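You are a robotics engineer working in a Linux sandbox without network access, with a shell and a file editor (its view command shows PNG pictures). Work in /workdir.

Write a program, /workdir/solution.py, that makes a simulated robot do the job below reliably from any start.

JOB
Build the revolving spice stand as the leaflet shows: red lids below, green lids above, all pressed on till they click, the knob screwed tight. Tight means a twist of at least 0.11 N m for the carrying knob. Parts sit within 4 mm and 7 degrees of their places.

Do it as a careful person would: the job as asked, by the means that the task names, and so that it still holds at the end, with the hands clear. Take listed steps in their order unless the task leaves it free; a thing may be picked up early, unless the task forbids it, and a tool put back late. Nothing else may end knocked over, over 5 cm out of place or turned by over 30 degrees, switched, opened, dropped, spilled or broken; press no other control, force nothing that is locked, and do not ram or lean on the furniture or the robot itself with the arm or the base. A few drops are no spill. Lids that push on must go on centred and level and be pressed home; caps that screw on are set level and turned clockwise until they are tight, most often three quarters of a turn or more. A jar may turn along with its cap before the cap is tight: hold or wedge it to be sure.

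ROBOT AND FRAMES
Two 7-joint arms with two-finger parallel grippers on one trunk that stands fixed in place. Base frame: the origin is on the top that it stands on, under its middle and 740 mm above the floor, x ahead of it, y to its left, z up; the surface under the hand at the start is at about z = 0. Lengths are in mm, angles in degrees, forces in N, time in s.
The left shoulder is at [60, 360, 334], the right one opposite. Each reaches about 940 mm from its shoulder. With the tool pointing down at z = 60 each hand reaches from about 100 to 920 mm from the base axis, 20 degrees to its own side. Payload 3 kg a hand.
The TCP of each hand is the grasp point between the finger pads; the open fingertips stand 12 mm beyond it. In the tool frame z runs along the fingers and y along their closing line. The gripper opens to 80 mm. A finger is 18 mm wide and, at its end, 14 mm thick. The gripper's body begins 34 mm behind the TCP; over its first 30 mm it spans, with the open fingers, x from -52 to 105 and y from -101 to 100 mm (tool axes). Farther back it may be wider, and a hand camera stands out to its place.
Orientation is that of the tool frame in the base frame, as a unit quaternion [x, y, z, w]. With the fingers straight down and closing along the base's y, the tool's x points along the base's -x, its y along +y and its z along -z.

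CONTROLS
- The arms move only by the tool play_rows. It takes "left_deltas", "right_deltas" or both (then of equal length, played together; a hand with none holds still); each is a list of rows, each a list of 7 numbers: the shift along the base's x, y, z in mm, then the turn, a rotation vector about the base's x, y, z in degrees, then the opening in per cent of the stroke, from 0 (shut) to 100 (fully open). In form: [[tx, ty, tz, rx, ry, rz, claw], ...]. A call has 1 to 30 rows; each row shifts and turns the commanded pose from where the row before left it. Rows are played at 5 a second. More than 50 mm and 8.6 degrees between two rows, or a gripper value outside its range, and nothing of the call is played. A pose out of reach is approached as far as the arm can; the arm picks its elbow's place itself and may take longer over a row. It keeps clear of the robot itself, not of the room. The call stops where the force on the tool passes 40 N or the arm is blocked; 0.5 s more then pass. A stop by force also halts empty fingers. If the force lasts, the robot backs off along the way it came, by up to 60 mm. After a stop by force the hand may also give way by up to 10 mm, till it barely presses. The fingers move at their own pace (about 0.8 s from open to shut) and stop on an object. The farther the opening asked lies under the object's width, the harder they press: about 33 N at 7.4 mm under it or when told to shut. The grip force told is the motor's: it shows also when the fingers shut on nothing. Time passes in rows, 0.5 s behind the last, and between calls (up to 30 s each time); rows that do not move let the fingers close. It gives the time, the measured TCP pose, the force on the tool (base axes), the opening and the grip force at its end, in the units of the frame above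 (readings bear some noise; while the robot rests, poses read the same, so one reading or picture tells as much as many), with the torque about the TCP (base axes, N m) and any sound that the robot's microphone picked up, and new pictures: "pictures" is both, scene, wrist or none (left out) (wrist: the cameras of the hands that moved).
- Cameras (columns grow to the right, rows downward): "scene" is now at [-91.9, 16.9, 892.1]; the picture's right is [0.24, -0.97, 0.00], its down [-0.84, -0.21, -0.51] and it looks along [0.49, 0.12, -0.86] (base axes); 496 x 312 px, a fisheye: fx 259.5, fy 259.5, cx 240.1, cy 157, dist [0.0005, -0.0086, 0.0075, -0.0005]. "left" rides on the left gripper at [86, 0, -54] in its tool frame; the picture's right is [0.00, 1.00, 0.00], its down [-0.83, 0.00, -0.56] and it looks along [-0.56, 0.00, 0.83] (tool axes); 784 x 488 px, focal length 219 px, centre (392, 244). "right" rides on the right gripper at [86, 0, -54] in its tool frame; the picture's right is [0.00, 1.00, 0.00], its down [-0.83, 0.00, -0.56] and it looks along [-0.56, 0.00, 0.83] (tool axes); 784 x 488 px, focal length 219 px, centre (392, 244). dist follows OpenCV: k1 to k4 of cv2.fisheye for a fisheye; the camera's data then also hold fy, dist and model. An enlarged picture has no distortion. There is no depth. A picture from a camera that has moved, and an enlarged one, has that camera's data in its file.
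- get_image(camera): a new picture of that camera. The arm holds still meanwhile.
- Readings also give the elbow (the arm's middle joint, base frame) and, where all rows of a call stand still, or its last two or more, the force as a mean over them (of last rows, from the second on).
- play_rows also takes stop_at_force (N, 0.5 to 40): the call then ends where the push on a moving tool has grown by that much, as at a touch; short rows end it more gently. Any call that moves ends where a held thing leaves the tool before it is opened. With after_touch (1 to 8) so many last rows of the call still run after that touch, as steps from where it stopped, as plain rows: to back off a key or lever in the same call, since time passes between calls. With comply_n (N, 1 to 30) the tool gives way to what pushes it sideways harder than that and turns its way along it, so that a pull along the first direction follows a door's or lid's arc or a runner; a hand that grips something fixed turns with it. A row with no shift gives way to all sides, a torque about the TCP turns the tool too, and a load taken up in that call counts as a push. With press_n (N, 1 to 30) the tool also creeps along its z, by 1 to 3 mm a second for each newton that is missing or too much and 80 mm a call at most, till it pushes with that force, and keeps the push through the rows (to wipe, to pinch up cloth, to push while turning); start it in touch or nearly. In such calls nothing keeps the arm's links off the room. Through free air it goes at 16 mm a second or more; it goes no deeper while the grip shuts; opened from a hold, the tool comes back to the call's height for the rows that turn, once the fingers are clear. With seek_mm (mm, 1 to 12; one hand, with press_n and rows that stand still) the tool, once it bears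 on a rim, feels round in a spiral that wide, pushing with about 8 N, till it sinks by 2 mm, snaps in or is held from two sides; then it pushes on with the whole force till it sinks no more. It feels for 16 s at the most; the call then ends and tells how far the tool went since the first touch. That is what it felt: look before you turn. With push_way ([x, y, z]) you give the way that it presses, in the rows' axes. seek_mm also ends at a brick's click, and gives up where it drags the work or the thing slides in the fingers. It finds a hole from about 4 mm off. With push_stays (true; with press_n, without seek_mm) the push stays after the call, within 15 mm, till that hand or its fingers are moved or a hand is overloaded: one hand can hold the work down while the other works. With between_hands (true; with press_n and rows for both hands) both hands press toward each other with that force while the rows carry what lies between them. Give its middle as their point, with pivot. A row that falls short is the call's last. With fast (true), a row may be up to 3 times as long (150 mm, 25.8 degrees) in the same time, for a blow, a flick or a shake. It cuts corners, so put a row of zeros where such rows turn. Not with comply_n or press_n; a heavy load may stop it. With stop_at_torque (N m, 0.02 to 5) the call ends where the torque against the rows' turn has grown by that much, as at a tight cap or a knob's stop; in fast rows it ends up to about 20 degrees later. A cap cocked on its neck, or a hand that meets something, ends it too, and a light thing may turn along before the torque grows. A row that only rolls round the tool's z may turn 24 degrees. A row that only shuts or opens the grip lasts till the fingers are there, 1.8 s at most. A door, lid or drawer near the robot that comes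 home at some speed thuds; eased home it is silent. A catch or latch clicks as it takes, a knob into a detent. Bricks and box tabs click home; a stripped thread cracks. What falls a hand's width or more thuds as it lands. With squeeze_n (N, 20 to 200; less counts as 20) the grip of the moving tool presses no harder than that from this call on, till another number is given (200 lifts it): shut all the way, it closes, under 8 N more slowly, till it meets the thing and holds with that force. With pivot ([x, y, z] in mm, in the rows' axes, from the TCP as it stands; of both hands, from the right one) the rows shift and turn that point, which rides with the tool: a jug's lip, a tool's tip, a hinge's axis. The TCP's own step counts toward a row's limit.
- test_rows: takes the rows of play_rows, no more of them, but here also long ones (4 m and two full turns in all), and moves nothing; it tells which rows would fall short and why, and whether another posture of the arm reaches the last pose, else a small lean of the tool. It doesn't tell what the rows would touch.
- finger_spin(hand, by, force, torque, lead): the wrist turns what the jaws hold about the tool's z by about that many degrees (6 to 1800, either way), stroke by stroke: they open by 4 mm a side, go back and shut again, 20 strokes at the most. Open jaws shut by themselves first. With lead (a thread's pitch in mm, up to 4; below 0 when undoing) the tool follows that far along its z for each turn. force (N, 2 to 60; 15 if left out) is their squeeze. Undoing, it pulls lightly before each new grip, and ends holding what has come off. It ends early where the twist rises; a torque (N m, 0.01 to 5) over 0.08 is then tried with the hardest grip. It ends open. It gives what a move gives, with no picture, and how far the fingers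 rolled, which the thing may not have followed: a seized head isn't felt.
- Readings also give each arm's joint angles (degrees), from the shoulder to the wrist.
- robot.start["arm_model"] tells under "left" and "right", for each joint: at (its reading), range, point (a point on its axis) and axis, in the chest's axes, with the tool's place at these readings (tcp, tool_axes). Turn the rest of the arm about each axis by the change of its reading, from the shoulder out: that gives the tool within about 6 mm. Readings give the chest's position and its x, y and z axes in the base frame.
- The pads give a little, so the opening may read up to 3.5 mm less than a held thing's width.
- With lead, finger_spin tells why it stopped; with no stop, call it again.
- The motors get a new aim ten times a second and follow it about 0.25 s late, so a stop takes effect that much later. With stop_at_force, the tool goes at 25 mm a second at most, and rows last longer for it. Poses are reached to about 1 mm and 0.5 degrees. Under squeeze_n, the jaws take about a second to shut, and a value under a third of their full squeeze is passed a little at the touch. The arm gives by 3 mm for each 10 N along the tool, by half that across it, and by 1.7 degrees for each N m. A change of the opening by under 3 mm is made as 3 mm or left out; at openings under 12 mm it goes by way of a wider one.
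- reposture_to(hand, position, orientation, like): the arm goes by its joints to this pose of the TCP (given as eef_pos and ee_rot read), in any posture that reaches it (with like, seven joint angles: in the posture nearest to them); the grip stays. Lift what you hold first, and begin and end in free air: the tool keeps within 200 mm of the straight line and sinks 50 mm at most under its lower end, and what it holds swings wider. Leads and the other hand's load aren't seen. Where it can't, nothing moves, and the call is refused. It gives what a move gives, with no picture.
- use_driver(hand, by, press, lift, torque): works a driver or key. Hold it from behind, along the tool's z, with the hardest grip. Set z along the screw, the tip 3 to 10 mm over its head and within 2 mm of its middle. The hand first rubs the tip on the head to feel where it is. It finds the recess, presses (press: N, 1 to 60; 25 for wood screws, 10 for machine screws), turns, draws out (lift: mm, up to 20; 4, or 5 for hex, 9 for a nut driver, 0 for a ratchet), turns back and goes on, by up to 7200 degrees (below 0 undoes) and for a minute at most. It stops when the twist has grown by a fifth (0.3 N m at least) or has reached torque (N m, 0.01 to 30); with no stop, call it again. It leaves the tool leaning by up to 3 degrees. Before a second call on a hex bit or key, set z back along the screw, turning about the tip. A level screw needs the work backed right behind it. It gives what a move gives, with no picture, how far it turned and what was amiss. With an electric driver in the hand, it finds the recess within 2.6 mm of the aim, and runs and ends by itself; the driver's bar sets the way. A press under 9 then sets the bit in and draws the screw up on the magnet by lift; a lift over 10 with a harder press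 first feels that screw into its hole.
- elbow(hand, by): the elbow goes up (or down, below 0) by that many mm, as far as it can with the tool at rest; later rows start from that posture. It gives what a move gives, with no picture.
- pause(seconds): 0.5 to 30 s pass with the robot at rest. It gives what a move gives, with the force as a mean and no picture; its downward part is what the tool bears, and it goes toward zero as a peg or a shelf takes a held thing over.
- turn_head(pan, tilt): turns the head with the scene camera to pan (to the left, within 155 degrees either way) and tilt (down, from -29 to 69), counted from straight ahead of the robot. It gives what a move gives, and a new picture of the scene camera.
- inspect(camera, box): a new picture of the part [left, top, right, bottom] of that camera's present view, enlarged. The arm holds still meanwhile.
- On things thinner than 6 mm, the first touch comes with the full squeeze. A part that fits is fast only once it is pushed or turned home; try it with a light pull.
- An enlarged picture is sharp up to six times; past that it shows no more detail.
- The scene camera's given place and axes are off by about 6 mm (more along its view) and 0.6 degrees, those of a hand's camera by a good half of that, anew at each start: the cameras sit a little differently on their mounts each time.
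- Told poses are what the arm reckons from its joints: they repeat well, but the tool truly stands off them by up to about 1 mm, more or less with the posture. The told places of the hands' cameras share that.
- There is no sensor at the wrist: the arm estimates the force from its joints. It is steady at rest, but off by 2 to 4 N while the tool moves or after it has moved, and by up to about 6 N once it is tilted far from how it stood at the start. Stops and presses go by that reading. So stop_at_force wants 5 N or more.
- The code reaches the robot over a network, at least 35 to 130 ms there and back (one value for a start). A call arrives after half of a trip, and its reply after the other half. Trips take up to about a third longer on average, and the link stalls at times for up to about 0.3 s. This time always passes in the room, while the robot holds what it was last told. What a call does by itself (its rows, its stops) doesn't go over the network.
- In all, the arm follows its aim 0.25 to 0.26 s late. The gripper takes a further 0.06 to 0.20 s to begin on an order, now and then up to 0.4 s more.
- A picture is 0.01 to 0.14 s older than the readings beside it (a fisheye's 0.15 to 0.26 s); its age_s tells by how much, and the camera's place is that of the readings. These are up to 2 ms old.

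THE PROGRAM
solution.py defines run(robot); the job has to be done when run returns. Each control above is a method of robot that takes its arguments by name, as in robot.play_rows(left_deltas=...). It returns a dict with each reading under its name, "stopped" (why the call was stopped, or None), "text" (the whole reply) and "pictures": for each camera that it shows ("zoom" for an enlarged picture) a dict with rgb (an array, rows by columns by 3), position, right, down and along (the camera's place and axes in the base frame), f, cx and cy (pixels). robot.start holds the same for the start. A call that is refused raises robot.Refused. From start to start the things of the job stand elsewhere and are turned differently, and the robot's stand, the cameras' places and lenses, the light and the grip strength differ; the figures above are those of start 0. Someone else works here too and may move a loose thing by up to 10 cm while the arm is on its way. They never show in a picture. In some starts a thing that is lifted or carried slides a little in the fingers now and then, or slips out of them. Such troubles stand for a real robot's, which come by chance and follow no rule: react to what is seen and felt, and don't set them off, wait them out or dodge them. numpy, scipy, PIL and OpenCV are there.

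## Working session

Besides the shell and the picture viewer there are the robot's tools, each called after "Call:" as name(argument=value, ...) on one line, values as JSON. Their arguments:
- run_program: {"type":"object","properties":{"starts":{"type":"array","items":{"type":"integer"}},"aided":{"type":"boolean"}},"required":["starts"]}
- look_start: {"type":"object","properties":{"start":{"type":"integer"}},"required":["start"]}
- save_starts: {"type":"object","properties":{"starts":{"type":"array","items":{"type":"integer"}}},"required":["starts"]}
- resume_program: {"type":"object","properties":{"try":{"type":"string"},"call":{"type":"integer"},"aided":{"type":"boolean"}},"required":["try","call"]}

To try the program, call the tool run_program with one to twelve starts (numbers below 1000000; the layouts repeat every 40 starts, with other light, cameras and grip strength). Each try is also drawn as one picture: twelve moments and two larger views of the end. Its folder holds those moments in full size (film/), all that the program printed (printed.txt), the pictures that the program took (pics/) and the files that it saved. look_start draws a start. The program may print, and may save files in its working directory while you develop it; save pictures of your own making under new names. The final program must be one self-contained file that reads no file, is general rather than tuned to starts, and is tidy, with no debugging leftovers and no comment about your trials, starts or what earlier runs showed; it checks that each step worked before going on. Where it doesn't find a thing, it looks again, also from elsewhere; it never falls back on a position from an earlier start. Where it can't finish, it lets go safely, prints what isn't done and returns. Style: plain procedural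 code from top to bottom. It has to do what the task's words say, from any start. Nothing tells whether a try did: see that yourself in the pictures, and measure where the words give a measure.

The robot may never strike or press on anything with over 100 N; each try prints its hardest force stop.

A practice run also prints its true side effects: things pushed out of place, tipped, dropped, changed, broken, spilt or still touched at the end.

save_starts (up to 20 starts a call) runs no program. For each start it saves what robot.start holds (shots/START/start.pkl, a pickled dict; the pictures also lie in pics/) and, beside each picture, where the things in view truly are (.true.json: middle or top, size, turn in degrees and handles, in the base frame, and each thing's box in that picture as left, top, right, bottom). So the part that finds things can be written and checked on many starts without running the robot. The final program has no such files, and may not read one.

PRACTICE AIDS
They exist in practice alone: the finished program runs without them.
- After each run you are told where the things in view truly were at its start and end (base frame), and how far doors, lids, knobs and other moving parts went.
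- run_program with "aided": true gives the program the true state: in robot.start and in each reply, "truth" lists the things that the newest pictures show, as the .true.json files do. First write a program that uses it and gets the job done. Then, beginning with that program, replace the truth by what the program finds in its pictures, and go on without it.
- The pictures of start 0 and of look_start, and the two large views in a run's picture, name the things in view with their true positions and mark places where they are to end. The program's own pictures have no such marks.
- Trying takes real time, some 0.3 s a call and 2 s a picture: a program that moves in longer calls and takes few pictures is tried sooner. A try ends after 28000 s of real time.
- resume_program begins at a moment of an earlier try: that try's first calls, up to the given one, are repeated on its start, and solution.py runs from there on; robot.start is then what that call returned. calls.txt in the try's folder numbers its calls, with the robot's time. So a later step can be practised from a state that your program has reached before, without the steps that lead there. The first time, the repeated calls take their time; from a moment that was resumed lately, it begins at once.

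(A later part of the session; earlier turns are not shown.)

```bash
cd /workdir && cat src/50_survey.py
```

```text
# ------------------------------------------------------ surveying the table

CELL = 3.0
GRID = np.stack(np.meshgrid(np.arange(0, 900, CELL), np.arange(-801, 801, CELL), [0.0], indexing='ij'), -1)[:, :, 0]
VIEWPOINTS = ((330, 440, 30), (590, 440, 12), (600, 260, 12), (600, 70, 12), (310, 90, 30))


def shades(picture):
    """Redness, lightness and blueness against the table's; not a number where the hand is in view."""
    log = cv2.GaussianBlur(picture['log'], (0, 0), 0.7)
    image = np.dstack([log[..., 0] - log[..., 1], log.mean(2), log[..., 2] - log[..., 0]])
    v, u = np.indices(log.shape[:2])
    side = abs(u - 392)
    image[(v > 395) | ((v > 285) & (side > 55 + 0.3 * (v - 285)) & (side < 135 + 1.1 * (v - 285)))] = np.nan

    def terms(u, v):
        u, v = u / 392 - 1, v / 244 - 1
        return np.stack([1 + 0 * u, u, v, u * u, u * v, v * v], -1).astype(np.float32)

    pixels = project(picture, GRID[40:235:3, 65:470:3])
    values = sample(image, pixels)
    valid = ~np.isnan(values[..., 0])
    A, values = terms(*pixels[valid].T), values[valid]
    miss = values - np.median(values[GRID[40:235:3, 65:470:3, 0][valid] < 580], 0)
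    for tolerance in (2.0, 1.5, 1.0):
        table = (abs(miss) < tolerance * np.array([0.025, 0.25, 0.035])).all(1)
        field = np.linalg.solve(A[table].T @ A[table] + np.diag([0, 1, 1, 3, 3, 3]), A[table].T @ values[table])
        miss = values - A @ field
    return image - terms(u, v) @ field.astype(np.float32)


def top_views(pictures, *heights):
    """What the five steepest pictures show over every cell at each height."""
    views, slants = [], []
    for picture in pictures:
        view = np.array([sample(picture['shades'], project(picture, GRID + z * UP)) for z in heights])
        slant = np.linalg.norm((GRID - picture['eye'])[..., :2], axis=2) / picture['eye'][2]
        slant[np.isnan(view[..., 0]).any(0)] = 9
        view[:, slant > 1.3] = np.nan
        views.append(view)
        slants.append(slant)
    return np.take_along_axis(np.stack(views, 1), np.argsort(slants, axis=0)[None, :5, ..., None], 1)


def agreed(evidence):
    """The lower median of the views, where there are any."""
    count = (~np.isnan(evidence)).sum(0, keepdims=True)
    return np.nan_to_num(np.take_along_axis(np.sort(evidence, 0), np.maximum(count - 1, 0) // 2, 0)[0])


def ramp(value, zero, one):
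    return np.clip((value - zero) / (one - zero), 0, 1)


def disc_mean(image, outer, inner=-1.0):
    n = int(outer / CELL) + 1
    r = CELL * np.hypot(*np.mgrid[-n:n + 1, -n:n + 1])
    kernel = ((r <= outer) & (r > inner)).astype(np.float32)
    return cv2.filter2D(image.astype(np.float32), -1, kernel / kernel.sum())


def spot_score(sign, radius):
    """How much a sign fills a disc and not the ring round it."""
    return disc_mean(sign, radius) - disc_mean(sign, radius + 16, radius + 8)


def near(p, radius):
    return np.hypot(GRID[..., 0] - p[0], GRID[..., 1] - p[1]) < radius


def read_table(pictures):
    """Maps of the table: where it is covered, where by brown card, and how much each cell looks like each part."""
    for picture in pictures:
        picture['shades'] = shades(picture)
    views = top_views(pictures, 7, 35, 60, 70)
    red, light, blue = np.moveaxis(views[0], -1, 0)
    odd = np.maximum(ramp(abs(red), 0.05, 0.13), ramp(blue, 0.04, 0.12))
    bare = ndimage.binary_opening(ndimage.median_filter(np.nan_to_num(odd, nan=1).min(0), 3) < 0.5, iterations=2)
    labels = ndimage.label(bare)[0]
    bare = labels == np.bincount(labels[bare]).argmax()
    upright = views[:3, ..., 2].min(0)
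    scores = {
        'foot': spot_score(agreed(ramp(blue, 0.1, 0.22) * ramp(-light, -0.3, 0)), 63),
        'carousel': spot_score(agreed(ramp(blue, 0.03, 0.1) * ramp(light, -0.3, 0)), 77),
        'red lid': spot_score(agreed(ramp(red, 0.25, 0.5)), 20),
        'green lid': spot_score(agreed(ramp(-red, 0.15, 0.35)), 20),
        'knob': np.maximum(*(spot_score(agreed(ramp(view[..., 2], 0.1, 0.22) * ramp(-view[..., 1], 0.05, 0.3)), 13)
                             for view in views[::3])),
        'spacer': spot_score(agreed(ramp(views[3, ..., 1], 0.2, 0.7)), 11) * ramp(disc_mean(agreed(upright), 9), 0, 0.03),
        'jar': spot_score(agreed(ramp(upright, 0.02, 0.14)), 19),
    }
    if len(state['built']) > 1:
        scores['foot'] = spot_score(~bare & near(state['axis'], 190), 80)
    bulky = disc_mean(disc_mean(bare, 33) < 0.01, 39) > 0.001
    for kind, score in scores.items():
        score -= np.maximum(disc_mean(~bare, RADIUS[kind] + 26, RADIUS[kind] + 16) - 0.4, 0)
        score[bulky & (RADIUS[kind] < 30)] = 0
    scores['anything'] = disc_mean(~bare & ~bulky, 25)
    return {'bare': bare, 'card': agreed(red) > 0.1, 'scores': scores}


def furniture_of(maps, free):
    """Points on the carton and the leaning leaflet, which stand behind the parts."""
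    blocked = ndimage.binary_opening(~maps['bare'] & free & (GRID[..., 0] > 520), np.ones((15, 15)))
    heights = np.zeros(blocked.shape)
    labels, count = ndimage.label(blocked)
    for i in range(1, count + 1):
        piece = labels == i
        front = np.percentile(GRID[piece, 0], 0.5)
        slope = np.clip(15 + 1.9 * (GRID[piece, 0] - front), 0, 275)
        heights[piece] = 125 if maps['card'][piece].mean() > 0.4 else slope
    heights = ndimage.maximum_filter(heights, 3)[::3, ::3]
    solid = heights[..., None] > np.arange(0, 300, 12)
    i, j, k = np.nonzero(solid & ~ndimage.binary_erosion(solid, border_value=1))
    return GRID[3 * i, 3 * j] + 12 * (k[:, None] + 0.5) * UP


def table_area(bare):
    """The cells where a part may stand, and the back, right and left bounds of the room."""
    sides = GRID[0, bare[50:170].mean(0) > 0.5, 1]
    back = GRID[bare.sum(1) > 25, 0, 0].max()
    free = (GRID[..., 0] < back) & (GRID[..., 1] > sides.min() + 15) & (GRID[..., 1] < sides.max() - 25)
    free &= ~(near((45, 360), 100) | near((45, -360), 100) | near((0, 0), 65))
    return free, (back, sides.min(), sides.max() + 40)


def survey():
    """Pictures of the whole table from above, by both hands, from other places each time."""
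    shots = []
    offset = 25 * level(120.0 * state['surveys']) * (state['surveys'] > 0)
    state['surveys'] += 1
    for hand in SIDE:
        park(OTHER[hand])
        state['gap'][hand] = STROKE
        for x, y, tilt in VIEWPOINTS:
            if travel(hand, np.array([x, y * SIDE[hand], 370.0]) + offset, pointing(0, tilt), margin=15):
                shots.append((hand, call('get_image', camera=hand)['pictures'][hand]))
    return shots


def overlook(spot):
    """Brings a camera high over a spot, that of the hand already at work if it can. Gives the hand, or None."""
    R = pointing(0, 20)
    for hand in sorted(SIDE, key=lambda hand: pose(hand)[0][2]):
        inward, outward = unit([450, 150 * SIDE[hand], 0] - spot), unit((spot - shoulder(hand)) * [1, 1, 0])
        for shift in [far * inward for far in (0, 70, 140, 210)] + [140 * outward, 210 * outward, 300 * inward]:
            p = spot + shift + 330 * UP
            if posture(hand, p, R) is not None:
                park(OTHER[hand])
                if travel(hand, p, R, margin=25):
                    return hand
    return None


def recognise(hand, kind, spot):
    """The part near a spot as a close look shows it, whichever way up it is, with its match."""
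    part = resting(kind, spot)
    picture = picture_of(hand, part, 15 if kind == 'carousel' else 60)
    if kind == 'carousel':
        freedom = ON_TABLE if hand in state['calibrated'] else UNBOUND
        return fit(picture, part, freedom, 14, swung(part, range(-45, 45, 3)))
    fits = [fit(picture, part, ON_TABLE, 18)]
    if fits[0]['match'] < 0.75:
        part = resting(kind, spot, LYING)
        part = fit(picture, part, ON_TABLE, 30, swung(part, range(0, 360, 10), pivot=spot))
        fits += [fit(picture, part, ON_TABLE, 8, swung(part, range(end - 8, end + 9, 2), pivot=middle_of(part)))
                 for end in (0, 180)]
        fits += [fit(picture, resting(kind, spot, INVERTED), ON_TABLE, 18)] if kind == 'jar' else []
    return right_way(picture, max(fits, key=lambda seen: seen['match']))


def number_of(kind, trust=0.0):
    """How many parts of a kind have been seen with more than that trust."""
    return sum(part['kind'] == kind and part.get('trust', 1) > trust for part in standing())


def peak(score, free):
    cell = np.unravel_index(np.where(free, score, 0).argmax(), score.shape)
    return GRID[cell].copy(), score[cell] * free[cell]


def collect(kind, score, free):
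    """Looks closely at the free peaks of a score for the missing parts of a kind, and takes their cells out of free."""
    for _ in range(COUNT[kind] - number_of(kind, 0.75) + 3):
        spot, height = peak(score, free)
        if number_of(kind, 0.75) == COUNT[kind] or height < 0.22:
            return
        score = score * ~near(spot, RADIUS[kind] + 12)
        hand = overlook(spot)
        part = hand and recognise(hand, kind, spot)
        if not part or part['match'] < 0.36 or apart(middle_of(part), state['axis']) < 76:
            continue
        if all(apart(middle_of(part), middle_of(other)) > 22 for other in state['loose']):
            state['loose'].append({**part, 'trust': part['match'] + height / 2})
            for end in (part['p'], middle_of(part), 2 * middle_of(part) - part['p']):
                free &= ~near(end, RADIUS[kind] + 8)


def take_stock(shots, kinds):
    """Notes where the stand, the loose parts of these kinds and the furniture are."""
    maps = read_table([corrected(*shot) for shot in shots])
    scores = maps['scores']
    free, state['walls'] = table_area(maps['bare'])
    spot, height = peak(scores['foot'], free)
    if height < 0.4:
        raise Failed('the stand is not to be seen')
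    if len(state['built']) < 2 or apart(spot, state['axis']) > 15:
        state['axis'] = spot
    state['built'] = [renewed(part) for part in state['built']] or [place_of('foot', 0)]
    free &= ~near(state['axis'], 84)

    for part in state['loose']:
        scores[part['kind']] += 0.25 * (near(middle_of(part), 8) & ~maps['bare'])
    state['loose'] = []
    for kind in kinds:
        collect(kind, scores[kind], free)
    for kind in list(kinds)[1:]:
        collect(kind, scores['anything'], free)
    for part in sorted(state['loose'], key=lambda part: part['trust']):
        if number_of(part['kind']) > COUNT[part['kind']]:
            state['loose'] = [other for other in state['loose'] if other is not part]
        else:
            free &= ~near(middle_of(part), RADIUS[part['kind']] + 25)
    strange = GRID[::3, ::3][((scores['anything'] > 0.45) & free)[::3, ::3]]
    state['furniture'] = np.concatenate([furniture_of(maps, free)] + [strange + z * UP for z in range(0, 71, 14)])


def search_on(base, kind):
    """Looks for a part that has fallen onto a carousel or the foot, however it lies there."""
    hand = overlook(base['p'] * [1, 1, 0])
    if not hand:
        return
    part = {'kind': kind, 'p': base['p'] + 40 * UP, 'R': np.eye(3), 'fallen': True}
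    picture = {**picture_of(hand, part, 110), 'screens': []}
    for other in state['built']:
        if rides_on(other, base) and other['kind'] == kind:
            hull = cv2.convexHull(project(picture, points_of(other)).astype(np.int32))
            cv2.fillConvexPoly(picture['log'], hull, (np.nan,) * 3)
    fits = [fit(picture, part, ANYHOW, 90, [resting(kind, base['p'] + height * UP, tilt / 90, yaw)
                                            for yaw in np.arange(0, 360, 15 / (np.sin(np.radians(tilt)) + 0.01))])
            for height in (4, 18, 76) for tilt in range(0, 181, 15)]
    part = max(fits, key=lambda seen: seen['match'])
    hand = overlook(base['p'] * [1, 1, 0] + [0, 80 if base['p'][1] < 0 else -80, 0]) or hand
    picture = picture_of(hand, part, 15)
    part = fit(picture, part, ANYHOW, 8)
    if part['match'] > 0.45:
        state['loose'].append(right_way(picture, part))


def search_for_fallen():
    """Seeks the parts that the table does not show, on top of the stand and of the loose carousels."""
    for kind in list(COUNT)[1:]:
        for base in [top_of_stand()] + [part for part in state['loose'] if part['kind'] == 'carousel']:
            if number_of(kind) < COUNT[kind]:
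                search_on(base, kind)
```

```bash
cd /workdir && cat src/60_handling.py
```

```text
# ------------------------------------------------------ taking and carrying

TILTS = (0, 15, -15, 30, -30, 38, 46, 54, 65)
SLANTS = (-45, 70, 62, -52, 82, 89, -86, -65, 115, 135, -110)
THREADED = ('carousel', 'spacer', 'knob')
MEETING = np.array([500.0, 0.0, 400.0])

# Where the fingers take a part: its width there, their height on it, and how far
# they stay off its axis when it lies.
GRIP = {'knob': (31.5, 69, 1.3), 'jar': (44, 46, 4), 'spacer': (24, 67, 6.5),
        'red lid': (45.6, 16.5, 5), 'green lid': (45.6, 16.5, 5)}
BY_ENDS = {'jar': 13, 'spacer': 6}


def grip_at(x, z, yaw, tilt, width, play=8.0):
    """The tool's pose in a part's frame, the width that it grips, and how much wider it opens on each side."""
    return {'p': np.array([x, 0, z]), 'R': pointing(yaw, tilt), 'tilt': tilt, 'width': width, 'play': play}


def grip_by_ends(kind, tilt, roll):
    """A grip along the axis of a lying part."""
    R = about(2, tilt) @ about(1, 90) @ about(2, roll)
    return {'p': HEIGHT[kind] / 2 * UP - BY_ENDS[kind] * R[:, 2], 'R': R,
            'tilt': 95 + abs(tilt + 1) + roll / 180, 'width': HEIGHT[kind], 'play': (STROKE - HEIGHT[kind]) / 2}


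def grips(part, goal):
    """The ways to hold a part that is to go to a goal, the better ones first."""
    kind = part['kind']
    tilts = TILTS if 'tier' not in goal else TILTS[:1 if kind == 'knob' else 3 if kind in THREADED else 5]
    if kind == 'carousel' and goal.get('tier') == 0:
        return [grip_at(CUP_CIRCLE, 17.3 + abs(tilt) / 8, yaw, tilt, 2 * CUP_OUTSIDE, 4)
                for tilt in tilts for yaw in (180 + 35, 180 - 35)]
    if kind == 'carousel':
        return [grip_at(0, 24, 45, tilt, 2 * HUB, 5) for tilt in tilts]
    width, z, off = GRIP[kind]
    if attitude(part) == LYING:
        z = min(z, HEIGHT[kind] - 12) if kind in THREADED else z
        found = [grip_at(-off, z, 180 * (tilt > 0), tilt, width) for tilt in SLANTS]
        return found + [grip_by_ends(kind, tilt, roll) for tilt in (0, 30, -30) for roll in (90, -90) if kind in BY_ENDS]
    found = [grip_at(0, z, 0, tilt, width) for tilt in tilts]
    if kind.endswith('lid'):
        lowest = [max(1.7 + level(abs(tilt)) @ [12, 9, 0], 4 + level(tilt) @ [-42, 52, 0]) for tilt in tilts]
        found = [grip_at(0, z, 0, tilt, width) for z, tilt in zip(lowest, tilts) if z < 22]
    if attitude(part) == INVERTED:
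        over = about(0, 180)
        return [{**grip, 'p': HEIGHT[kind] * UP + over @ grip['p'], 'R': over @ grip['R']} for grip in found]
    return found


def alike(part):
    """The turns about its axis that leave a part as good as it was."""
    if part['kind'] == 'carousel' and part.get('tier') != 0:
        return range(0, 360, 90)
    return (0, 12, -12) if attitude(part) == LYING else range(0, 360, 15)


def clear_height(part):
    """How far over its place a part is held while the hand looks."""
    if 'tier' not in part:
        return 75.0
    if part['kind'] in THREADED:
        return ROD_TOP + 30 - part['p'][2]
    return 85.0 if part['kind'] == 'jar' else 60.0


def stances(hand, part, grip, cloud):
    """The tool poses that hold a part in its place and can be reached from above, the best first."""
    found = []
    gap, over = grip['width'] + 2 * grip['play'], clear_height(part)
    close_by = cloud[(abs(cloud - part['p'])[:, :2] < 260).all(1)]
    for turn in alike(part):
        frame = part['R'] @ about(2, turn)
        p, R = part['p'] + frame @ grip['p'], frame @ grip['R']
        drop = np.clip(3 - (p[2] + (HAND_CORNERS @ R[2]).min()), 0, part.get('may drop', 0))
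        way = UP if 'tier' in part or lean(-R[:, 2]) < 35 else unit(0.3 * UP - R[:, 2])
        p, top = p + drop * UP, p + over * way
        if part['kind'] == 'spacer' and 'tier' in part:
            p[2] = ROD_TOP - 29
        ends = [posture(hand, end, R) for end in (p, top)] if R[2, 2] < 0 else [None]
        if any(q is None for q in ends) or abs(ends[0] - ends[1]).max() > 70:
            continue
        room = 20
        for at in np.linspace(p, top, int(over / 30) + 2):
            room = min(room, hand_gap(at, R, gap, close_by)) if room > 2 else room
        if room > 2:
            room = min(room, *(arm_gap(hand, q, cloud) - 3 for q in ends))
        if room > 2:
            spare = min(np.minimum(q - JOINT_RANGE[:, 0], JOINT_RANGE[:, 1] - q).min() for q in ends)
            merit = 4 * np.log(room) + 0.15 * min(spare, 30) - 0.01 * abs(ends[0][6] + 45) - 0.5 * drop
            merit -= 0.5 * abs(turn) * (attitude(part) == LYING)
            found.append({'p': p, 'R': R, 'over': top, 'way': way, 'drop': drop, 'merit': merit})
    return sorted(found, key=lambda stance: -stance['merit'])


def best_plan(parts, goal):
    """The best way to bring one of the parts to a goal with one hand, or None."""
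    best = {'merit': -np.inf}
    everything, puts = obstacles(), {}
    for rank in range(len(SLANTS) + 6):
        for part in parts:
            for grip in grips(part, goal)[rank:rank + 1]:
                for hand in SIDE:
                    key = hand, rank, attitude(part)
                    if key not in puts:
                        puts[key] = stances(hand, goal, grip, everything)
                    merit = puts[key][0]['merit'] - 0.25 * abs(grip['tilt']) if puts[key] else -np.inf
                    hopeless = merit + 15.5 <= best['merit'] or any(
                        (hand, grip['tilt']) == tried[:2] and apart(middle_of(part), tried[2]) < 15 for tried in state['no way'])
                    takes = [] if hopeless else stances(hand, part, grip, obstacles(part))
                    if takes and merit + takes[0]['merit'] > best['merit']:
                        best = {'hand': hand, 'part': part, 'grip': grip, 'merit': merit + takes[0]['merit']}
        if best['merit'] > 21 and rank % 2 == 0:
            break
    return best if 'hand' in best else None


def hover(hand, part, grip, cloud):
    """Goes over a part's place, turned so that the hand can come down there. Gives that stance, or None."""
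    for stance in stances(hand, part, grip, cloud)[:6]:
        if travel(hand, stance['over'], stance['R'], [(stance['p'], stance['R'])]):
            state['way'][hand] = stance['way']
            return stance
    return None


def locate(hand, part):
    """Fits a loose part anew from where the hand is."""
    how = attitude(part)
    angles = range(-45, 45, 3) if part['kind'] == 'carousel' else range(-9, 10, 3) if how == LYING else [0]
    guesses = swung(part, angles, pivot=middle_of(part))
    picture = picture_of(hand, part, 15)
    seen = fit(picture, part, ANYHOW if 'fallen' in part else ON_TABLE, 12, guesses)
    if seen['match'] < 0.4:
        raise Failed(f"the {part['kind']} is not where it was")
    part.update(right_way(picture, {**seen, 'R': seen['R'] if len(guesses) > 1 or 'fallen' in part else part['R']}))
    if attitude(part) != how:
        raise Blocked(f"the {part['kind']} is the other way up")


def check_still(hand, part, in_full_view):
    """Makes sure that a part has stayed where the hand is going."""
    seen = inspect_part(hand, part, ON_TABLE, 8)
    shifted = apart(middle_of(seen), middle_of(part)) > 5.5
    if (shifted or seen['match'] < 0.25) if in_full_view else (shifted and seen['match'] > 0.5):
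        raise Failed(f"the {part['kind']} has moved")


def lower(hand, by, force):
    """Goes down that far or until it touches, then eases off. Gives what the robot told of the push."""
    told = rise(hand, -by, 5, may_stop=True, stop_at_force=force)['text']
    pressing = pose(hand)[0][2] - state['aim'][hand][0][2]
    if pressing > 2.5:
        rise(hand, pressing, may_stop=True)
    return told


def open_for(hand, grip):
    state['grip'][hand], state['gap'][hand] = grip, grip['width'] + 2 * grip['play']


def close_on(hand, part):
    jaws(hand, 0)
    if not -5 < opening(hand) - state['grip'][hand]['width'] < 2:
        raise Failed(f"the fingers did not close on the {part['kind']}")
    take_up(hand, part)


def pick(hand, part, grip):
    """Grips a part and lifts it."""
    park(OTHER[hand])
    open_for(hand, grip)
    takes = []
    for _ in range(3):
        stance = None if takes else hover(hand, part, grip, obstacles(part))
        if stance:
            locate(hand, part)
            takes = [take for take in stances(hand, part, grip, obstacles(part))
                     if np.linalg.norm(turn_of(take['R'] @ stance['R'].T)) < 12]
    if not takes:
        state['no way'].append((hand, grip['tilt'], middle_of(part)))
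        raise Blocked(f"the {hand} hand finds no way to the {part['kind']}")
    take = takes[0]
    glide(hand, take['p'] + 45 * take['way'], take['R'])
    check_still(hand, part, in_full_view=True)
    glide(hand, take['p'], step=15, may_stop=True, stop_at_force=9)
    if np.linalg.norm(pose(hand)[0] - take['p']) > 8:
        raise Failed(f"the fingers met something at the {part['kind']}")
    check_still(hand, part, in_full_view=False)
    close_on(hand, part)
    state['loose'] = [other for other in state['loose'] if other is not part]
    rise(hand, 10)
    glide(hand, take['over'], step=20)


def check_load(hand):
    """Looks how the part really sits in the fingers, unless it points at the camera, which hides its tilt."""
    p, R = pose(hand)
    load = carried(hand)
    if abs(unit(p + R @ MOUNT - middle_of(load)) @ load['R'][:, 2]) > 0.96:
        return
    picture = picture_of(hand, load, 13)
    best = fit(picture, load, IN_HAND, 0.3, frame=R)
    spun = swung(load, range(-12, 13, 2) if load['kind'] == 'carousel' else [0], load['R'][:, 2], p)
    for search, tipped, enough in ((6, 4, 0.45), (12, 24, 0.55)):
        guesses = [guess for one in spun for guess in swung(one, range(-tipped, tipped + 1, 2), R[:, 1], p)]
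        seen = fit(picture, load, IN_HAND, search, guesses, R)
        best = seen if seen['match'] > max(best['match'] + 0.08, enough) else best
    if best['match'] > 0.45:
        take_up(hand, best)


def check_grip(hand):
    """Makes sure that the part has not slid too far in the fingers to be fitted."""
    check_load(hand)
    load, grip = state['load'][hand], state['grip'][hand]
    aside = abs(np.linalg.norm((load['p'] @ load['R'])[:2]) - grip['p'][0])
    tipped = lean(grip['R'] @ load['R'][:, 2])
    if max(1.6 * aside, tipped) > (4 if load['kind'] == 'knob' else 10):
        raise Failed(f"the {load['kind']} has slid in the fingers")


def line_up(hand, p, axis=UP, step=20.0):
    """Sets the held part's axis and brings the middle of its underside to p."""
    load, R = state['load'][hand], state['aim'][hand][1]
    R = turned(np.degrees(np.cross(R @ load['R'][:, 2], axis))) @ R
    glide(hand, p - R @ load['p'], R, step)


def let_go(hand, by=75.0):
    """Opens the fingers and draws the hand back the way it came."""
    state['load'][hand] = None
    jaws(hand, state['grip'][hand]['width'] + 2 * state['grip'][hand]['play'])
    glide(hand, state['aim'][hand][0] + by * state['way'][hand], step=20)


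def free_places(part):
    """Places on the table with room all round a part, the handiest first. A lying part is to stand if it can."""
    spots = GRID[50:215:8, 60:475:8].reshape(-1, 3)
    room = cKDTree(obstacles(part)[:, :2]).query(spots[:, :2])[0]
    merit = np.minimum(room, 110) - 0.1 * np.linalg.norm(spots - [400, 0, 0], axis=1)
    chosen = []
    for i in np.argsort(-merit):
        if room[i] > RADIUS[part['kind']] + 20 and all(apart(spots[i], c) > 70 for c in chosen + [part['p']]):
            chosen.append(spots[i])
    ways = [(INVERTED if attitude(part) == INVERTED else STANDING, 0)]
    ways += [(LYING, yaw) for yaw in range(0, 360, 60) if attitude(part) == LYING]
    return [{**resting(part['kind'], spot, *way), 'may drop': 16} for way in ways for spot in chosen[:8]]


def put_down(hand, places):
    """Sets the held part on the first of the places that the hand can reach."""
    for place in places:
        stance = hover(hand, place, state['grip'][hand], obstacles())
        if stance:
            check_load(hand)
            line_up(hand, place['p'] + (stance['drop'] + 12) * UP, place['R'][:, 2])
            lower(hand, 12 if stance['drop'] else 14, 6)
            let_go(hand)
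            state['loose'].append({**place, 'may drop': 0})
            return
    raise Failed(f'the {hand} hand finds no place to put its load down')


def turn_over(hand):
    """Passes a part that is held on its head to the other hand, which sets it down the right way up."""
    other, across = OTHER[hand], level(-90.0 * SIDE[hand])
    upright = resting(state['load'][hand]['kind'], MEETING * [1, 1, 0])
    grip = grips(upright, upright)[0]
    if not travel(hand, MEETING, np.stack([UP, np.cross(across, UP), across], 1)):
        raise Failed(f'the {hand} hand finds no way to the {other} one')
    state['way'].update({hand: -across, other: across})
    check_load(hand)
    part = carried(hand)
    p = part['p'] + grip['p'][2] * part['R'][:, 2]
    R = np.stack([level(180.0), np.cross(level(180.0), across), -across], 1)
    open_for(other, grip)
    if not travel(other, p + 70 * across, R, [(p, R)]):
        raise Failed(f'the {other} hand finds no way to the {hand} one')
    glide(other, p, step=15, stop_at_force=9)
    close_on(other, part)
    let_go(hand, 70)
    park(hand)
    put_down(other, free_places(upright))


def can_grip(part, cloud):
    return any(stances(hand, part, grip, cloud) for grip in grips(part, part) for hand in SIDE)


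def move_aside(part):
    """Sets a part in a free place, rightly up if it can. Tells whether it did."""
    places = free_places(part) if can_grip(part, obstacles(part)) else []
    for i, place in enumerate(places):
        plan = best_plan([part], place)
        if plan:
            pick(plan['hand'], part, plan['grip'])
            if attitude(part) == INVERTED and plan['grip']['tilt'] == 0:
                turn_over(plan['hand'])
            else:
                put_down(plan['hand'], places[i:])
            return True
    return False


def make_way(wanted):
    """Rights or moves one of the wanted parts so that it can be gripped, or else one of their neighbours."""
    def distance(part):
        return min(apart(middle_of(part), middle_of(other)) for other in wanted)

    for part in sorted(state['loose'], key=distance):
        if distance(part) < RADIUS[part['kind']] + 150 and move_aside(part):
            return
    raise Failed(f"no {wanted[0]['kind']} is in reach")


def hemmed_in(part):
    """Whether the stand will have grown into the way of the hands by the time that a part is due."""
    if 'hemmed in' not in part:
        height = 103 if part['kind'] in ('carousel', 'red lid', 'spacer') else 203
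        stand = state['axis'] + np.concatenate([column(84, 0, height), column(10, 0, ROD_TOP)])
        part['hemmed in'] = not can_grip(part, np.concatenate([OWN, state['furniture'], stand]))
    return part['hemmed in']
```

```bash
cd /workdir && cat src/70_steps.py src/80_begin.py
```

```text
# -------------------------------------------------------- building the stand

ORDER = (('carousel', 0), ('jar', 0), ('red lid', 0), ('spacer', 0),
         ('carousel', 1), ('jar', 1), ('green lid', 1), ('knob', 1))
TWIST, PITCH = 0.17, 1.25


def place_of(kind, tier, cup=None):
    """Where a part belongs on the stand as that stands now."""
    R = about(2, state['yaw'][tier])
    p = state['axis'] + (SEAT[kind] + TIER * tier) * UP + (0 if cup is None else R @ CUPS[cup])
    return {'kind': kind, 'tier': tier, 'cup': cup, 'p': p, 'R': R}


def name_of(place):
    return place['kind'], place['tier'], place['cup']


def renewed(place):
    return place_of(*name_of(place))


def open_places():
    """The places that are still empty, step by step of the leaflet."""
    filled = {name_of(part) for part in state['built']}
    steps = [[place_of(kind, tier, cup) for cup in ([None] if kind in THREADED else range(4))
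              if (kind, tier, cup) not in filled] for kind, tier in ORDER]
    return [places for places in steps if places]


def sight_stand(hand):
    """Fits the stand anew by its highest carousel, or by its foot."""
    part = top_of_stand()
    bare = part['kind'] == 'foot'
    for search in (10, 30):
        guesses = swung(part, [0] if bare else range(-42, 45, 3))
        seen = inspect_part(hand, part, ON_TABLE if bare else ON_STAND, search, guesses)
        if seen['match'] > 0.5:
            break
    if seen['match'] < 0.35:
        raise Failed('the stand is not where it was')
    state['axis'] = seen['p'] * [1, 1, 0]
    if not bare:
        state['yaw'][part['tier']:] = bearing(seen['R'][:, 0])
    state['built'] = [renewed(part) for part in state['built']]


def sight_rod(hand):
    """Brings the camera over the stand, clear of the held part, and gives the rod's axis."""
    p, R = state['aim'][hand]
    load = state['load'][hand]
    clear = max(72, load['p'][0] + RADIUS[load['kind']] + 25)
    travel(hand, p + (state['axis'] - p - R @ [clear, 0, MOUNT[2]]) * [1, 1, 0] + 10 * UP, R)
    sight_stand(hand)
    rod = inspect_part(hand, {'kind': 'rod', 'p': state['axis'], 'R': np.eye(3)}, (3, 3, 0.3, 0.001, 0.001, 0.001), 3)
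    axis = rod['p'] * [1, 1, 0] if rod['match'] > 0.6 else state['axis']
    if not travel(hand, p, R):
        raise Failed(f'the {hand} hand finds no way back to the rod')
    return axis


def height_of(hand):
    return carried(hand)['p'][2]


def thread(hand):
    """Brings the bore of the held part over the end of the rod, and gives the rod's axis."""
    for _ in range(3):
        axis = sight_rod(hand)
        check_grip(hand)
        inward = (pose(hand)[0] - carried(hand)['p']) * [1, 1, 0] / CUP_CIRCLE
        line_up(hand, axis + 0.5 * inward + (ROD_TOP + 4) * UP, unit(UP - 0.008 * inward))
        lower(hand, 13, 8)
        check_load(hand)
        if height_of(hand) < ROD_TOP - 3 and apart(carried(hand)['p'], axis) < 4:
            return axis
        rise(hand, 40, 20)
    raise Failed(f"the {carried(hand)['kind']} does not go onto the rod")


def slide_on(hand, goal):
    """Lowers a carousel or the spacer down the rod, as far as the rod's end lets the hand go."""
    axis = thread(hand)
    depth = goal['p'][2] - 1
    if apart(pose(hand)[0], goal['p']) < 20:
        depth = max(depth, height_of(hand) - pose(hand)[0][2] + ROD_TOP - 29)
    for _ in range(3):
        lower(hand, height_of(hand) - depth, 9)
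        if height_of(hand) < depth + 6:
            break
        check_load(hand)
        line_up(hand, axis + (height_of(hand) + 1) * UP)
    if goal['kind'] == 'carousel':
        state['yaw'][goal['tier']:] = bearing(carried(hand)['R'][:, 0])
    let_go(hand, goal['p'][2] + clear_height(goal) - height_of(hand))


def seat_jar(hand, goal):
    for _ in range(3):
        sight_stand(hand)
        check_grip(hand)
        seat = renewed(goal)['p']
        line_up(hand, seat + 84 * UP)
        lower(hand, 86, 6)
        if height_of(hand) < seat[2] + 4:
            return let_go(hand, 85)
        rise(hand, seat[2] + 85 - height_of(hand), 20)
    raise Failed('the jar does not go into its cup')


def press(hand, seat):
    """Presses a lid down in rising steps while it is near its seat. Tells whether it snapped."""
    for force in (6, 12, 20, 27, 33):
        if 'snap' in lower(hand, height_of(hand) - seat + 14, force):
            return True
        if abs(height_of(hand) - seat) > 5:
            break
    return False


def press_lid(hand, goal):
    for _ in range(3):
        sight_stand(hand)
        jar = inspect_part(hand, place_of('jar', goal['tier'], goal['cup']), ON_STAND, 5)
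        if jar['match'] < 0.35:
            state['built'] = [part for part in state['built'] if name_of(part) != name_of(jar)]
            state['pending'] = jar
            raise Failed('a jar is not in its cup')
        check_grip(hand)
        line_up(hand, jar['p'] + 73 * jar['R'][:, 2], jar['R'][:, 2])
        if press(hand, goal['p'][2]):
            return let_go(hand, 60)
        rise(hand, goal['p'][2] + 60 - height_of(hand), 20)
    raise Failed(f"the {goal['kind']} did not click")


def tighten(hand):
    """Spins the knob between the fingers until it twice stops them with its twist."""
    state['load'][hand] = None
    stops = 0
    for by in (1800, 360, 360, 360, 180, 180):
        reply = call('finger_spin', hand=hand, by=90 if stops else by, force=15, torque=TWIST, lead=PITCH)
        state['aim'][hand] = pose(hand)
        stops = stops + 1 if 'twist' in (reply['stopped'] or '') else 0
        if stops > 1 and reply['fingers rolled'] < 20:
            return let_go(hand, 60)
    raise Failed('the knob does not get tight')


def screw_on(hand, goal):
    thread(hand)
    tighten(hand)


def find_at(hand, goal, search=7):
    """Fits the part that belongs in a place."""
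    guesses = {'carousel': swung(goal, range(-42, 45, 3)), 'knob': lifted(goal, range(0, 10, 3))}.get(goal['kind'])
    return inspect_part(hand, goal, UNBOUND, search, guesses)


def sits(seen, goal):
    """Whether a part is seen in its place. A jar has play in its cup, and its carousel rocks while half full."""
    miss, play = seen['p'] - goal['p'], 1.5 * (goal['kind'] == 'jar')
    near_enough = np.linalg.norm(miss) < 3.8 + play and abs(miss[2]) < 2 + play
    return seen['match'] > 0.4 and near_enough and lean(seen['R'][:, 2]) < 5


def confirm(hand, goal):
    """Counts a part as built if the camera sees it in its place."""
    if not sits(find_at(hand, renewed(goal)), renewed(goal)):
        sight_stand(hand)
        if not sits(find_at(hand, renewed(goal)), renewed(goal)):
            raise Failed(f"the {goal['kind']} is not seen in its place")
    state['built'].append(renewed(goal))
    state['pending'] = None


def mount(hand, goal):
    """Brings the held part to its place and fixes it there."""
    kind = goal['kind']
    if not hover(hand, goal, state['grip'][hand], obstacles()):
        return put_down(hand, free_places(carried(hand)))
    state['pending'] = goal
    {'carousel': slide_on, 'spacer': slide_on, 'jar': seat_jar, 'knob': screw_on}.get(kind, press_lid)(hand, goal)
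    confirm(hand, goal)


def add_part(places):
    """Fills one of the places, or makes way for that."""
    kind = places[0]['kind']
    parts = [part for part in state['loose'] if part['kind'] == kind]
    if not parts:
        raise Failed(f'no {kind} is to be seen')
    for part in state['loose']:
        if ('fallen' in part or len(state['built']) < 16 and hemmed_in(part)) and move_aside(part):
            return
    for goal in places:
        plan = best_plan([part for part in parts if attitude(part) == STANDING], goal)
        if plan:
            pick(plan['hand'], plan['part'], plan['grip'])
            return mount(plan['hand'], goal)
    make_way(parts)


def review(goal):
    """Looks whether a part has been left at the place where a trouble arose, and finishes it."""
    kind, grip = goal['kind'], grips(goal, goal)[0]
    for hand in sorted(SIDE, key=lambda hand: apart(shoulder(hand), goal['p']), reverse=state['surveys'] % 2 == 1):
        park(OTHER[hand])
        open_for(hand, grip)
        stance = hover(hand, goal, grip, obstacles())
        if stance:
            break
    else:
        raise Failed(f'the place of the {kind} is out of reach')
    sight_stand(hand)
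    goal = renewed(goal)
    seen = find_at(hand, goal, 10)
    centred = seen['match'] > 0.45 and apart(seen['p'], goal['p']) < 5 and lean(seen['R'][:, 2]) < 6
    if centred and (kind == 'knob' or kind.endswith('lid') and seen['p'][2] < goal['p'][2] + 7):
        glide(hand, seen['p'] + (grip['p'][2] + 40) * UP)
        lower(hand, 40, 9)
        if kind == 'knob':
            tighten(hand)
        else:
            close_on(hand, seen)
            press(hand, goal['p'][2])
            let_go(hand, 60)
        confirm(hand, goal)
    elif sits(seen, goal):
        confirm(hand, goal)
    state['pending'] = None


# --------------------------------------------------------------- the whole

def begin(robot):
    state.update({
        'robot': robot, 'now': dict(robot.start), 'loose': [], 'built': [], 'pending': None, 'no way': [],
        'axis': np.zeros(3), 'yaw': np.zeros(2), 'furniture': np.zeros((0, 3)), 'walls': (900, -700, 800),
        'surveys': 0, 'calibrated': [], 'camera fix': {hand: np.zeros(6) for hand in SIDE},
        'focal': {hand: robot.start['pictures'][hand]['f'] for hand in SIDE},
        'gap': dict.fromkeys(SIDE, STROKE), 'way': dict.fromkeys(SIDE, UP),
        'grip': dict.fromkeys(SIDE), 'load': dict.fromkeys(SIDE)})
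    state['aim'] = {hand: pose(hand) for hand in SIDE}


def free_hands():
    """Sets down what the hands hold and draws them up."""
    for hand in sorted(SIDE, key=lambda hand: bool(state['load'][hand])):
        if state['load'][hand]:
            park(OTHER[hand])
            rise(hand, max(0, 100 - pose(hand)[0][2]), 20, may_stop=True)
            put_down(hand, free_places(carried(hand)))
        elif state['grip'][hand] and pose(hand)[0][2] < 300:
            let_go(hand)
        state['grip'][hand] = None
        upright = posture(hand, *pose(hand))
        if upright is not None and abs(joints(hand) - upright)[2] > 8:
            reposture(hand, *pose(hand), upright)


def build():
    """Looks the table over and goes on with the stand until it is whole."""
    free_hands()
    shots = survey()
    if len(state['calibrated']) < 2:
        take_stock(shots, ['carousel'])
    for hand in reversed(SIDE):
        if hand not in state['calibrated']:
            calibrate(hand)
    take_stock(shots, COUNT)
    if state['pending']:
        review(renewed(state['pending']))
    search_for_fallen()
    for _ in range(60):
        if not open_places():
            return
        try:
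            add_part(open_places()[0])
        except Blocked as trouble:
            print(f'Planning anew: {trouble}.')
    raise Failed('the work does not get on')


def run(robot):
    begin(robot)
    setbacks = []
    while setbacks.count(len(state['built'])) < 8:
        try:
            build()
            break
        except (Failed, robot.Refused) as trouble:
            print(f'Looking again: {trouble}.')
            setbacks.append(len(state['built']))
    try:
        free_hands()
        for hand in sorted(SIDE, key=lambda hand: pose(hand)[0][2]):
            park(hand)
    except (Failed, robot.Refused) as trouble:
        print(f'The hands are not clear: {trouble}.')
    missing = [place['kind'] for places in open_places() for place in places]
    print('Not done: ' + ', '.join(missing) + '.' if missing else 'The stand is built and its knob is tight.')
```

```bash
cd /workdir && cat dev/q5.py; cat dev/dbg.py; cat dev/drop2.py; cat dev/none.py
```

```text
from q2 import *
def loads(run,n):
    pics,built=pickle.load(open('/workdir/runs/%s/survey_%d.pkl'%(run,n),'rb'))
    for p in pics: p['log']=np.log(cv2.imdecode(p['rgb'],1).astype(np.float32)+8); p['shades']=shades(p)
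    return pics
def sign(kind, shades):
    red, light, blue = np.moveaxis(shades, -1, 0)
    return {'red lid': ramp(red, 0.25, 0.5), 'green lid': ramp(-red, 0.15, 0.35), 'jar': ramp(blue, 0.02, 0.09),
            'knob': ramp(blue, 0.1, 0.22) * ramp(-light, 0.05, 0.3), 'spacer': ramp(light, 0.2, 0.7)}[kind]
def covered(picture, part):
    mask = np.zeros(picture['log'].shape[:2], np.uint8)
    for piece in PIECES[part['kind']]:
        pixels = project(picture, part['p'] + column(*piece) @ part['R'].T)
        cv2.fillConvexPoly(mask, cv2.convexHull(np.rint(np.clip(pixels,-3000,3000)).astype(np.int32)), 1)
    return mask > 0
def unexplained(picture, kind, known):
    shades, taken = picture['shades'].copy(), False
    for other in sorted(known, key=lambda other: other['p'][2]):
        mask = covered(picture, other) & ~np.isnan(shades[..., 0])
        if other['kind'] in ('foot', 'carousel') and mask.any():
            shades[mask] = picture['shades'][mask] - np.percentile(picture['shades'][mask], PC, 0)
            taken = taken & ~mask
        else:
            taken = taken | mask
    return cv2.GaussianBlur(np.nan_to_num(np.where(taken, 0, 2*sign(kind, shades)-1)).astype(np.float32), (0, 0), BL)
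def frames(axes):
    y = unit(np.cross(UP, axes) + 1e-6)
    return np.stack([np.cross(y, axes), y, axes], -1)
def skin(kind):
    """Points spread over a part's surface, about its middle, with normals as long as their share of it."""
    found, ring = [], level(np.arange(0, 360, 20.0))
    for (r0, z0), (r1, z1) in zip(PROFILE[kind], PROFILE[kind][1:]):
        n = int(np.hypot(r1 - r0, z1 - z0) / 6) + 1
        for r, z in np.linspace((r0, z0), (r1, z1), 2 * n + 1)[1::2]:
            found.append([r * ring + (z - HEIGHT[kind] / 2) * UP, ((z1 - z0) * ring - (r1 - r0) * UP) * r / n])
    points, normals = np.concatenate(found, 1)
    return points, normals / np.linalg.norm(normals, axis=1).sum()
def likeliest(views, kind, around, spread):
    points, normals = skin(kind)
    chance = np.random.default_rng(0)
    middles, axes = around + chance.uniform(-1, 1, (6000, 3)) * spread, unit(chance.normal(size=(6000, 3)))
    for step in (12, 9, 7, 5, 4, 3, 2, 1.5, 1, 0.7,0):
        R = frames(axes).transpose(0, 2, 1)
        score = 0
        for picture, image in views:
            shown = abs((R @ unit(picture['eye'] - middles)[..., None])[..., 0] @ normals.T)
            score += 2*(shown * np.nan_to_num(sample(image, project(picture, middles[:, None] + points @ R)))).sum(1) / len(views)
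        best = np.argsort(-score)[:80].repeat(20)
        middles = middles[best] + step * chance.normal(size=(1600, 3))
        axes = unit(axes[best] + step / 30 * chance.normal(size=(1600, 3)))
    return {'kind': kind, 'p': middles[0] - axes[0] * HEIGHT[kind] / 2, 'R': frames(axes[0]), 'match': score.max()}
PC,NEUT,BL,SH=40,0.4,0.6,1.0
T=[('039_start53','jar',(478,-243,57)),('039_start57','jar',(422,-52,55)),('039_start58','jar',(360,-82,55)),('038_start18','jar',(427,-152,155)),('039_start42','red lid',(307,143,22)),('039_start45','red lid',(249,-83,20)),('039_start55','jar',None)]
if __name__=='__main__':
  exec(sys.argv[1] if len(sys.argv)>1 else '')
  ims=[]
  for run,kind,true in T:
    ns=sorted(int(f.split('_')[-1][:-4]) for f in glob.glob('/workdir/runs/%s/survey_*.pkl'%run))
    k=pickle.load(open(max(glob.glob('/workdir/runs/%s/failed_*.pkl'%run),key=lambda f:int(f.split('_')[-1][:-4])),'rb'))[0]
    out=[]
    for n in ns[-2:]:
        pics=loads(run,n); t=time.time(); base=[b for b in k['built'] if b['kind'] in('foot','carousel')][-1]
        built=[b for b in k['built'] if not(true and b['kind']==kind and np.linalg.norm(middle_of(b)-true)<25)]
        known=built+[l for l in k['loose'] if not true or apart(middle_of(l),np.array(true))>30]
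        pics=sorted(pics,key=lambda p:np.isnan(sample(p['shades'],project(p,base['p'][None,None]))[0,0,0])*1e3+apart(p['eye'],base['p']))[:5]
        views=[(p,unexplained(p,kind,known)) for p in pics]
        s=likeliest(views,kind,base['p']+50*UP,[120,120,55])
        out.append('%.2f %s t%d y%d'%(s['match'],(middle_of(s)-true).round() if true else middle_of(s).round(),lean(s['R'][:,2]),bearing(s['R'][:,2])))
    print(run,kind,' | '.join(out),'%.1fs'%(time.time()-t))
    row=[]
    for p,image in views[:3]:
        im=cv2.cvtColor(((image+1)*127).astype(np.uint8),cv2.COLOR_GRAY2BGR); m=covered(p,s); im[m&~ndimage.binary_erosion(m)]=(255,0,255)
        u,v=project(p,base['p']+30*UP).astype(int); im=np.pad(im,((200,200),(200,200),(0,0)))[v+120:v+280,u+120:u+280]; row.append(cv2.resize(im[::-1,::-1],(240,240)))
    ims.append(np.vstack(row))
  cv2.imwrite('/workdir/tmp/a.png',np.hstack(ims))
# ---- development only
import pickle as _pk, time as _tm, os as _os
np.set_printoptions(linewidth=220,suppress=True,precision=2)
_n={'call':0,'fit':0}
def log(*a):
    with open('trace.txt','a') as f: print('[%d t=%.0f]'%(_n['call'],state['now'].get('t',0) if 'now' in state else 0),*a,file=f)
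_call=call
def call(control,**k):
    _n['call']+=1
    try: r=_call(control,**k)
    except Exception as e:
        log('REFUSED',control,e); raise
    extra=[l for l in r['text'].split('\n') if not l.startswith(('stops so far','hardest press','left_','right_','chest','head','t:','every row','left joints','right joints')) and 'times; it has' not in l and l.strip()]
    opts={a:b for a,b in k.items() if not a.endswith('deltas') and a not in('like','orientation','position','box','camera','hand')}
    h=k.get('hand') or ('left' if 'left_deltas' in k else 'right')
    if control not in('inspect','get_image') and (extra or opts or r.get('stopped')):
        log(control,h,opts,'p',r.get(h+'_eef_pos'),'F',r.get(h+'_ft_force'),'T',r.get(h+'_ft_torque'),'open',r.get(h+'_opening'),'|',' / '.join(extra)[:420])
    return r
_fit=fit
def fit(picture,part,freedom,search,turns=None,frame=np.eye(3)):
    s=_fit(picture,part,freedom,search,turns,frame); _n['fit']+=1
    im=np.clip((np.exp(picture['log'])-8),0,255); im=np.clip(im*(130/im.mean()),0,255).astype(np.uint8)[...,::-1].copy()
    for u,v in outline(picture,part['kind'],s['p'],s['R'])[1][::2]:
        if abs(u)<3000 and abs(v)<3000: cv2.circle(im,(int(u*16),int(v*16)),16,(255,0,255),-1,cv2.LINE_AA,4)
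    im=im[::-1,::-1].copy(); cv2.putText(im,'%d %s %.2f'%(_n['fit'],part['kind'],s['match']),(5,25),0,.8,(0,255,255),2)
    cv2.imwrite('fit_%03d.jpg'%_n['fit'],im,[1,85])
    _pk.dump(({**picture,'log':None,'rgb':cv2.imencode('.png',np.rint(np.exp(picture['log'])-8).astype(np.uint8))[1]},{k:v for k,v in part.items() if k in('kind','p','R')},freedom,search,turns,frame),open('fit_%03d.pkl'%_n['fit'],'wb'))
    log('fit',_n['fit'],part['kind'],'match %.2f'%s['match'],'p',s['p'],'moved',(s['p']-part['p'])@frame,'turn',turn_of(s['R']@part['R'].T)@frame)
    return s
_read=read_table
def read_table(pictures,*a):
    _pk.dump(([{**p,'log':None,'rgb':cv2.imencode('.png',np.rint(np.exp(p['log'])-8).astype(np.uint8))[1]} for p in pictures],[{k:v for k,v in b.items() if k in('kind','p','R')} for b in state['built']]),open('survey_%d.pkl'%state['surveys'],'wb'))
    return _read(pictures,*a)
_stock=take_stock
def take_stock(shots,kinds):
    state['quiet']=True
    _stock(shots,kinds); state['quiet']=len(kinds)<2
    log('survey',len(shots),'walls',np.array(state['walls']),'axis',state['axis'][:2],'n',len(state['loose'])+len(state['built']),'; '.join('%s %d %d%s %.2f'%(p['kind'][:3],*p['p'][:2],' LI'[attitude(p)].strip(),p['match']) for p in state['loose'] if attitude(p) or p['match']<.7))
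def save_state(name):
    keep={k:v for k,v in state.items() if k not in('robot','now','views')}
    keep['_now']={k:v for k,v in state['now'].items() if k.startswith(('left_','right_'))}
    for p in keep['loose']+keep['built']+[l for l in keep['load'].values() if l]: p.pop('picture',None)
    _pk.dump((keep,_n),open(name+'.pkl','wb')); log('SAVED',name)
def load_state(robot,blob):
    import base64,zlib
    keep,n=_pk.loads(zlib.decompress(base64.b64decode(blob))); keep.pop('_now',0); state.update(keep,robot=robot,now=dict(robot.start)); _n.update(n)
def _failed(self,*a):
    Exception.__init__(self,*a); log('FAILED',*a); save_state('failed_%d'%_n['call'])
Failed.__init__=_failed
_pick=pick
def pick(hand,part,grip):
    log('PICK',part['kind'],hand,part['p'],'tilt',grip['tilt'],'cpu %.0f'%_tm.process_time()); return _pick(hand,part,grip)
_lower=lower
def lower(hand,by,*a):
    r=_lower(hand,by,*a); c=carried(hand)
    if c: log('LOWER',c['kind'],'by %.0f'%by,a,'rel',c['p']-state['axis'],'stopped' in r,'lag %.1f'%(pose(hand)[0][2]-state['aim'][hand][0][2]))
    return r
_said=set()
_call2=call
def call(control,**k):
    r=_call2(control,**k)
    _n['truth']=r.get('truth') or _n.get('truth')
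    for t in r.get('truth') or []:
        if state.get('quiet',True) or not any(w in t['name'] for w in('jar','spacer','foot','knob')): continue
        c=np.array(t['centre']); mine=state['loose']+state['built']+[x for x in map(carried,SIDE) if x]+([renewed(state['pending'])] if state['pending'] else [])
        d=min(np.linalg.norm(m['p']+m['R'][:,2]*(81 if m['kind']=='foot' else HEIGHT[m['kind']]/2)-c) for m in mine)
        key=(t['name'],*np.round(c/10))
        if (d>12 or (t.get('tilt',0)>10 and 'knob' not in t['name'] and c[2]<40)) and key not in _said:
            _said.add(key); log('TRUTH unmatched',t['name'],c,'tilt',t.get('tilt'),'d %.0f'%d,'hands',pose('left')[0].round(),pose('right')[0].round())
    return r
_confirm=confirm
def confirm(hand,goal):
    _confirm(hand,goal); log('BUILT',goal['kind'],goal['tier'],goal['cup']); save_state('s%d'%_n['call'])
_search_on=search_on
def search_on(base,kind):
    global fit,picture_of
    n=len(state['loose']); logged,po=fit,picture_of; pics=[]
    def fit(picture,part,freedom,search,*a): return (_fit if search>50 else logged)(picture,part,freedom,search,*a)
    def picture_of(*a):
        p=po(*a); pics.append({**p,'log':None,'rgb':cv2.imencode('.png',np.rint(np.exp(p['log'])-8).astype(np.uint8))[1]}); return p
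    q=state.get('quiet'); state['quiet']=False
    try: _search_on(base,kind)
    finally: fit,picture_of=logged,po; state['quiet']=q
    _pk.dump((pics,base,kind,state['built'],_n.get('truth')),open('stray_%04d.pkl'%_n['call'],'wb'))
    f=state['loose'][n:]
    log('SEARCH',kind,'on',base['kind'],base['p'].round(),'->',[(middle_of(x).round(),round(lean(x['R'][:,2])),round(x['match'],2)) for x in f])
# ---- development only: drops loads over the stand on purpose to practise recovery
P_DROP=0.4
_d={'rng':None,'done':set()}
_mount=mount
def mount(hand,goal):
    if _d['rng'] is None: _d['rng']=np.random.default_rng(int(abs(goal['p'][0])*10))
    r=_d['rng']; key=name_of(goal)
    if goal['kind']!='carousel' and key not in _d['done'] and r.random()<P_DROP and hover(hand,goal,state['grip'][hand],obstacles()):
        _d['done'].add(key)
        if r.random()<.5: state['pending']=goal
        p=state['aim'][hand][0]; to=p+level(r.uniform(0,360))*r.uniform(4,35)+r.uniform(0,15)*UP
        if hand_gap(to,state['aim'][hand][1],60,obstacles(),state['load'][hand])>3: glide(hand,to)
        kind=state['load'][hand]['kind']; state['load'][hand]=None; jaws(hand,state['grip'][hand]['width']+14); call('pause',seconds=1.5)
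        r2=call('get_image',camera=hand); cv2.imwrite('drop_%04d.jpg'%_n['call'],r2['pictures'][hand]['rgb'][::-1,::-1,::-1])
        raise Failed('the %s hand lost its load on purpose: %s'%(hand,kind))
    _d['done'].add(key)
    return _mount(hand,goal)
```

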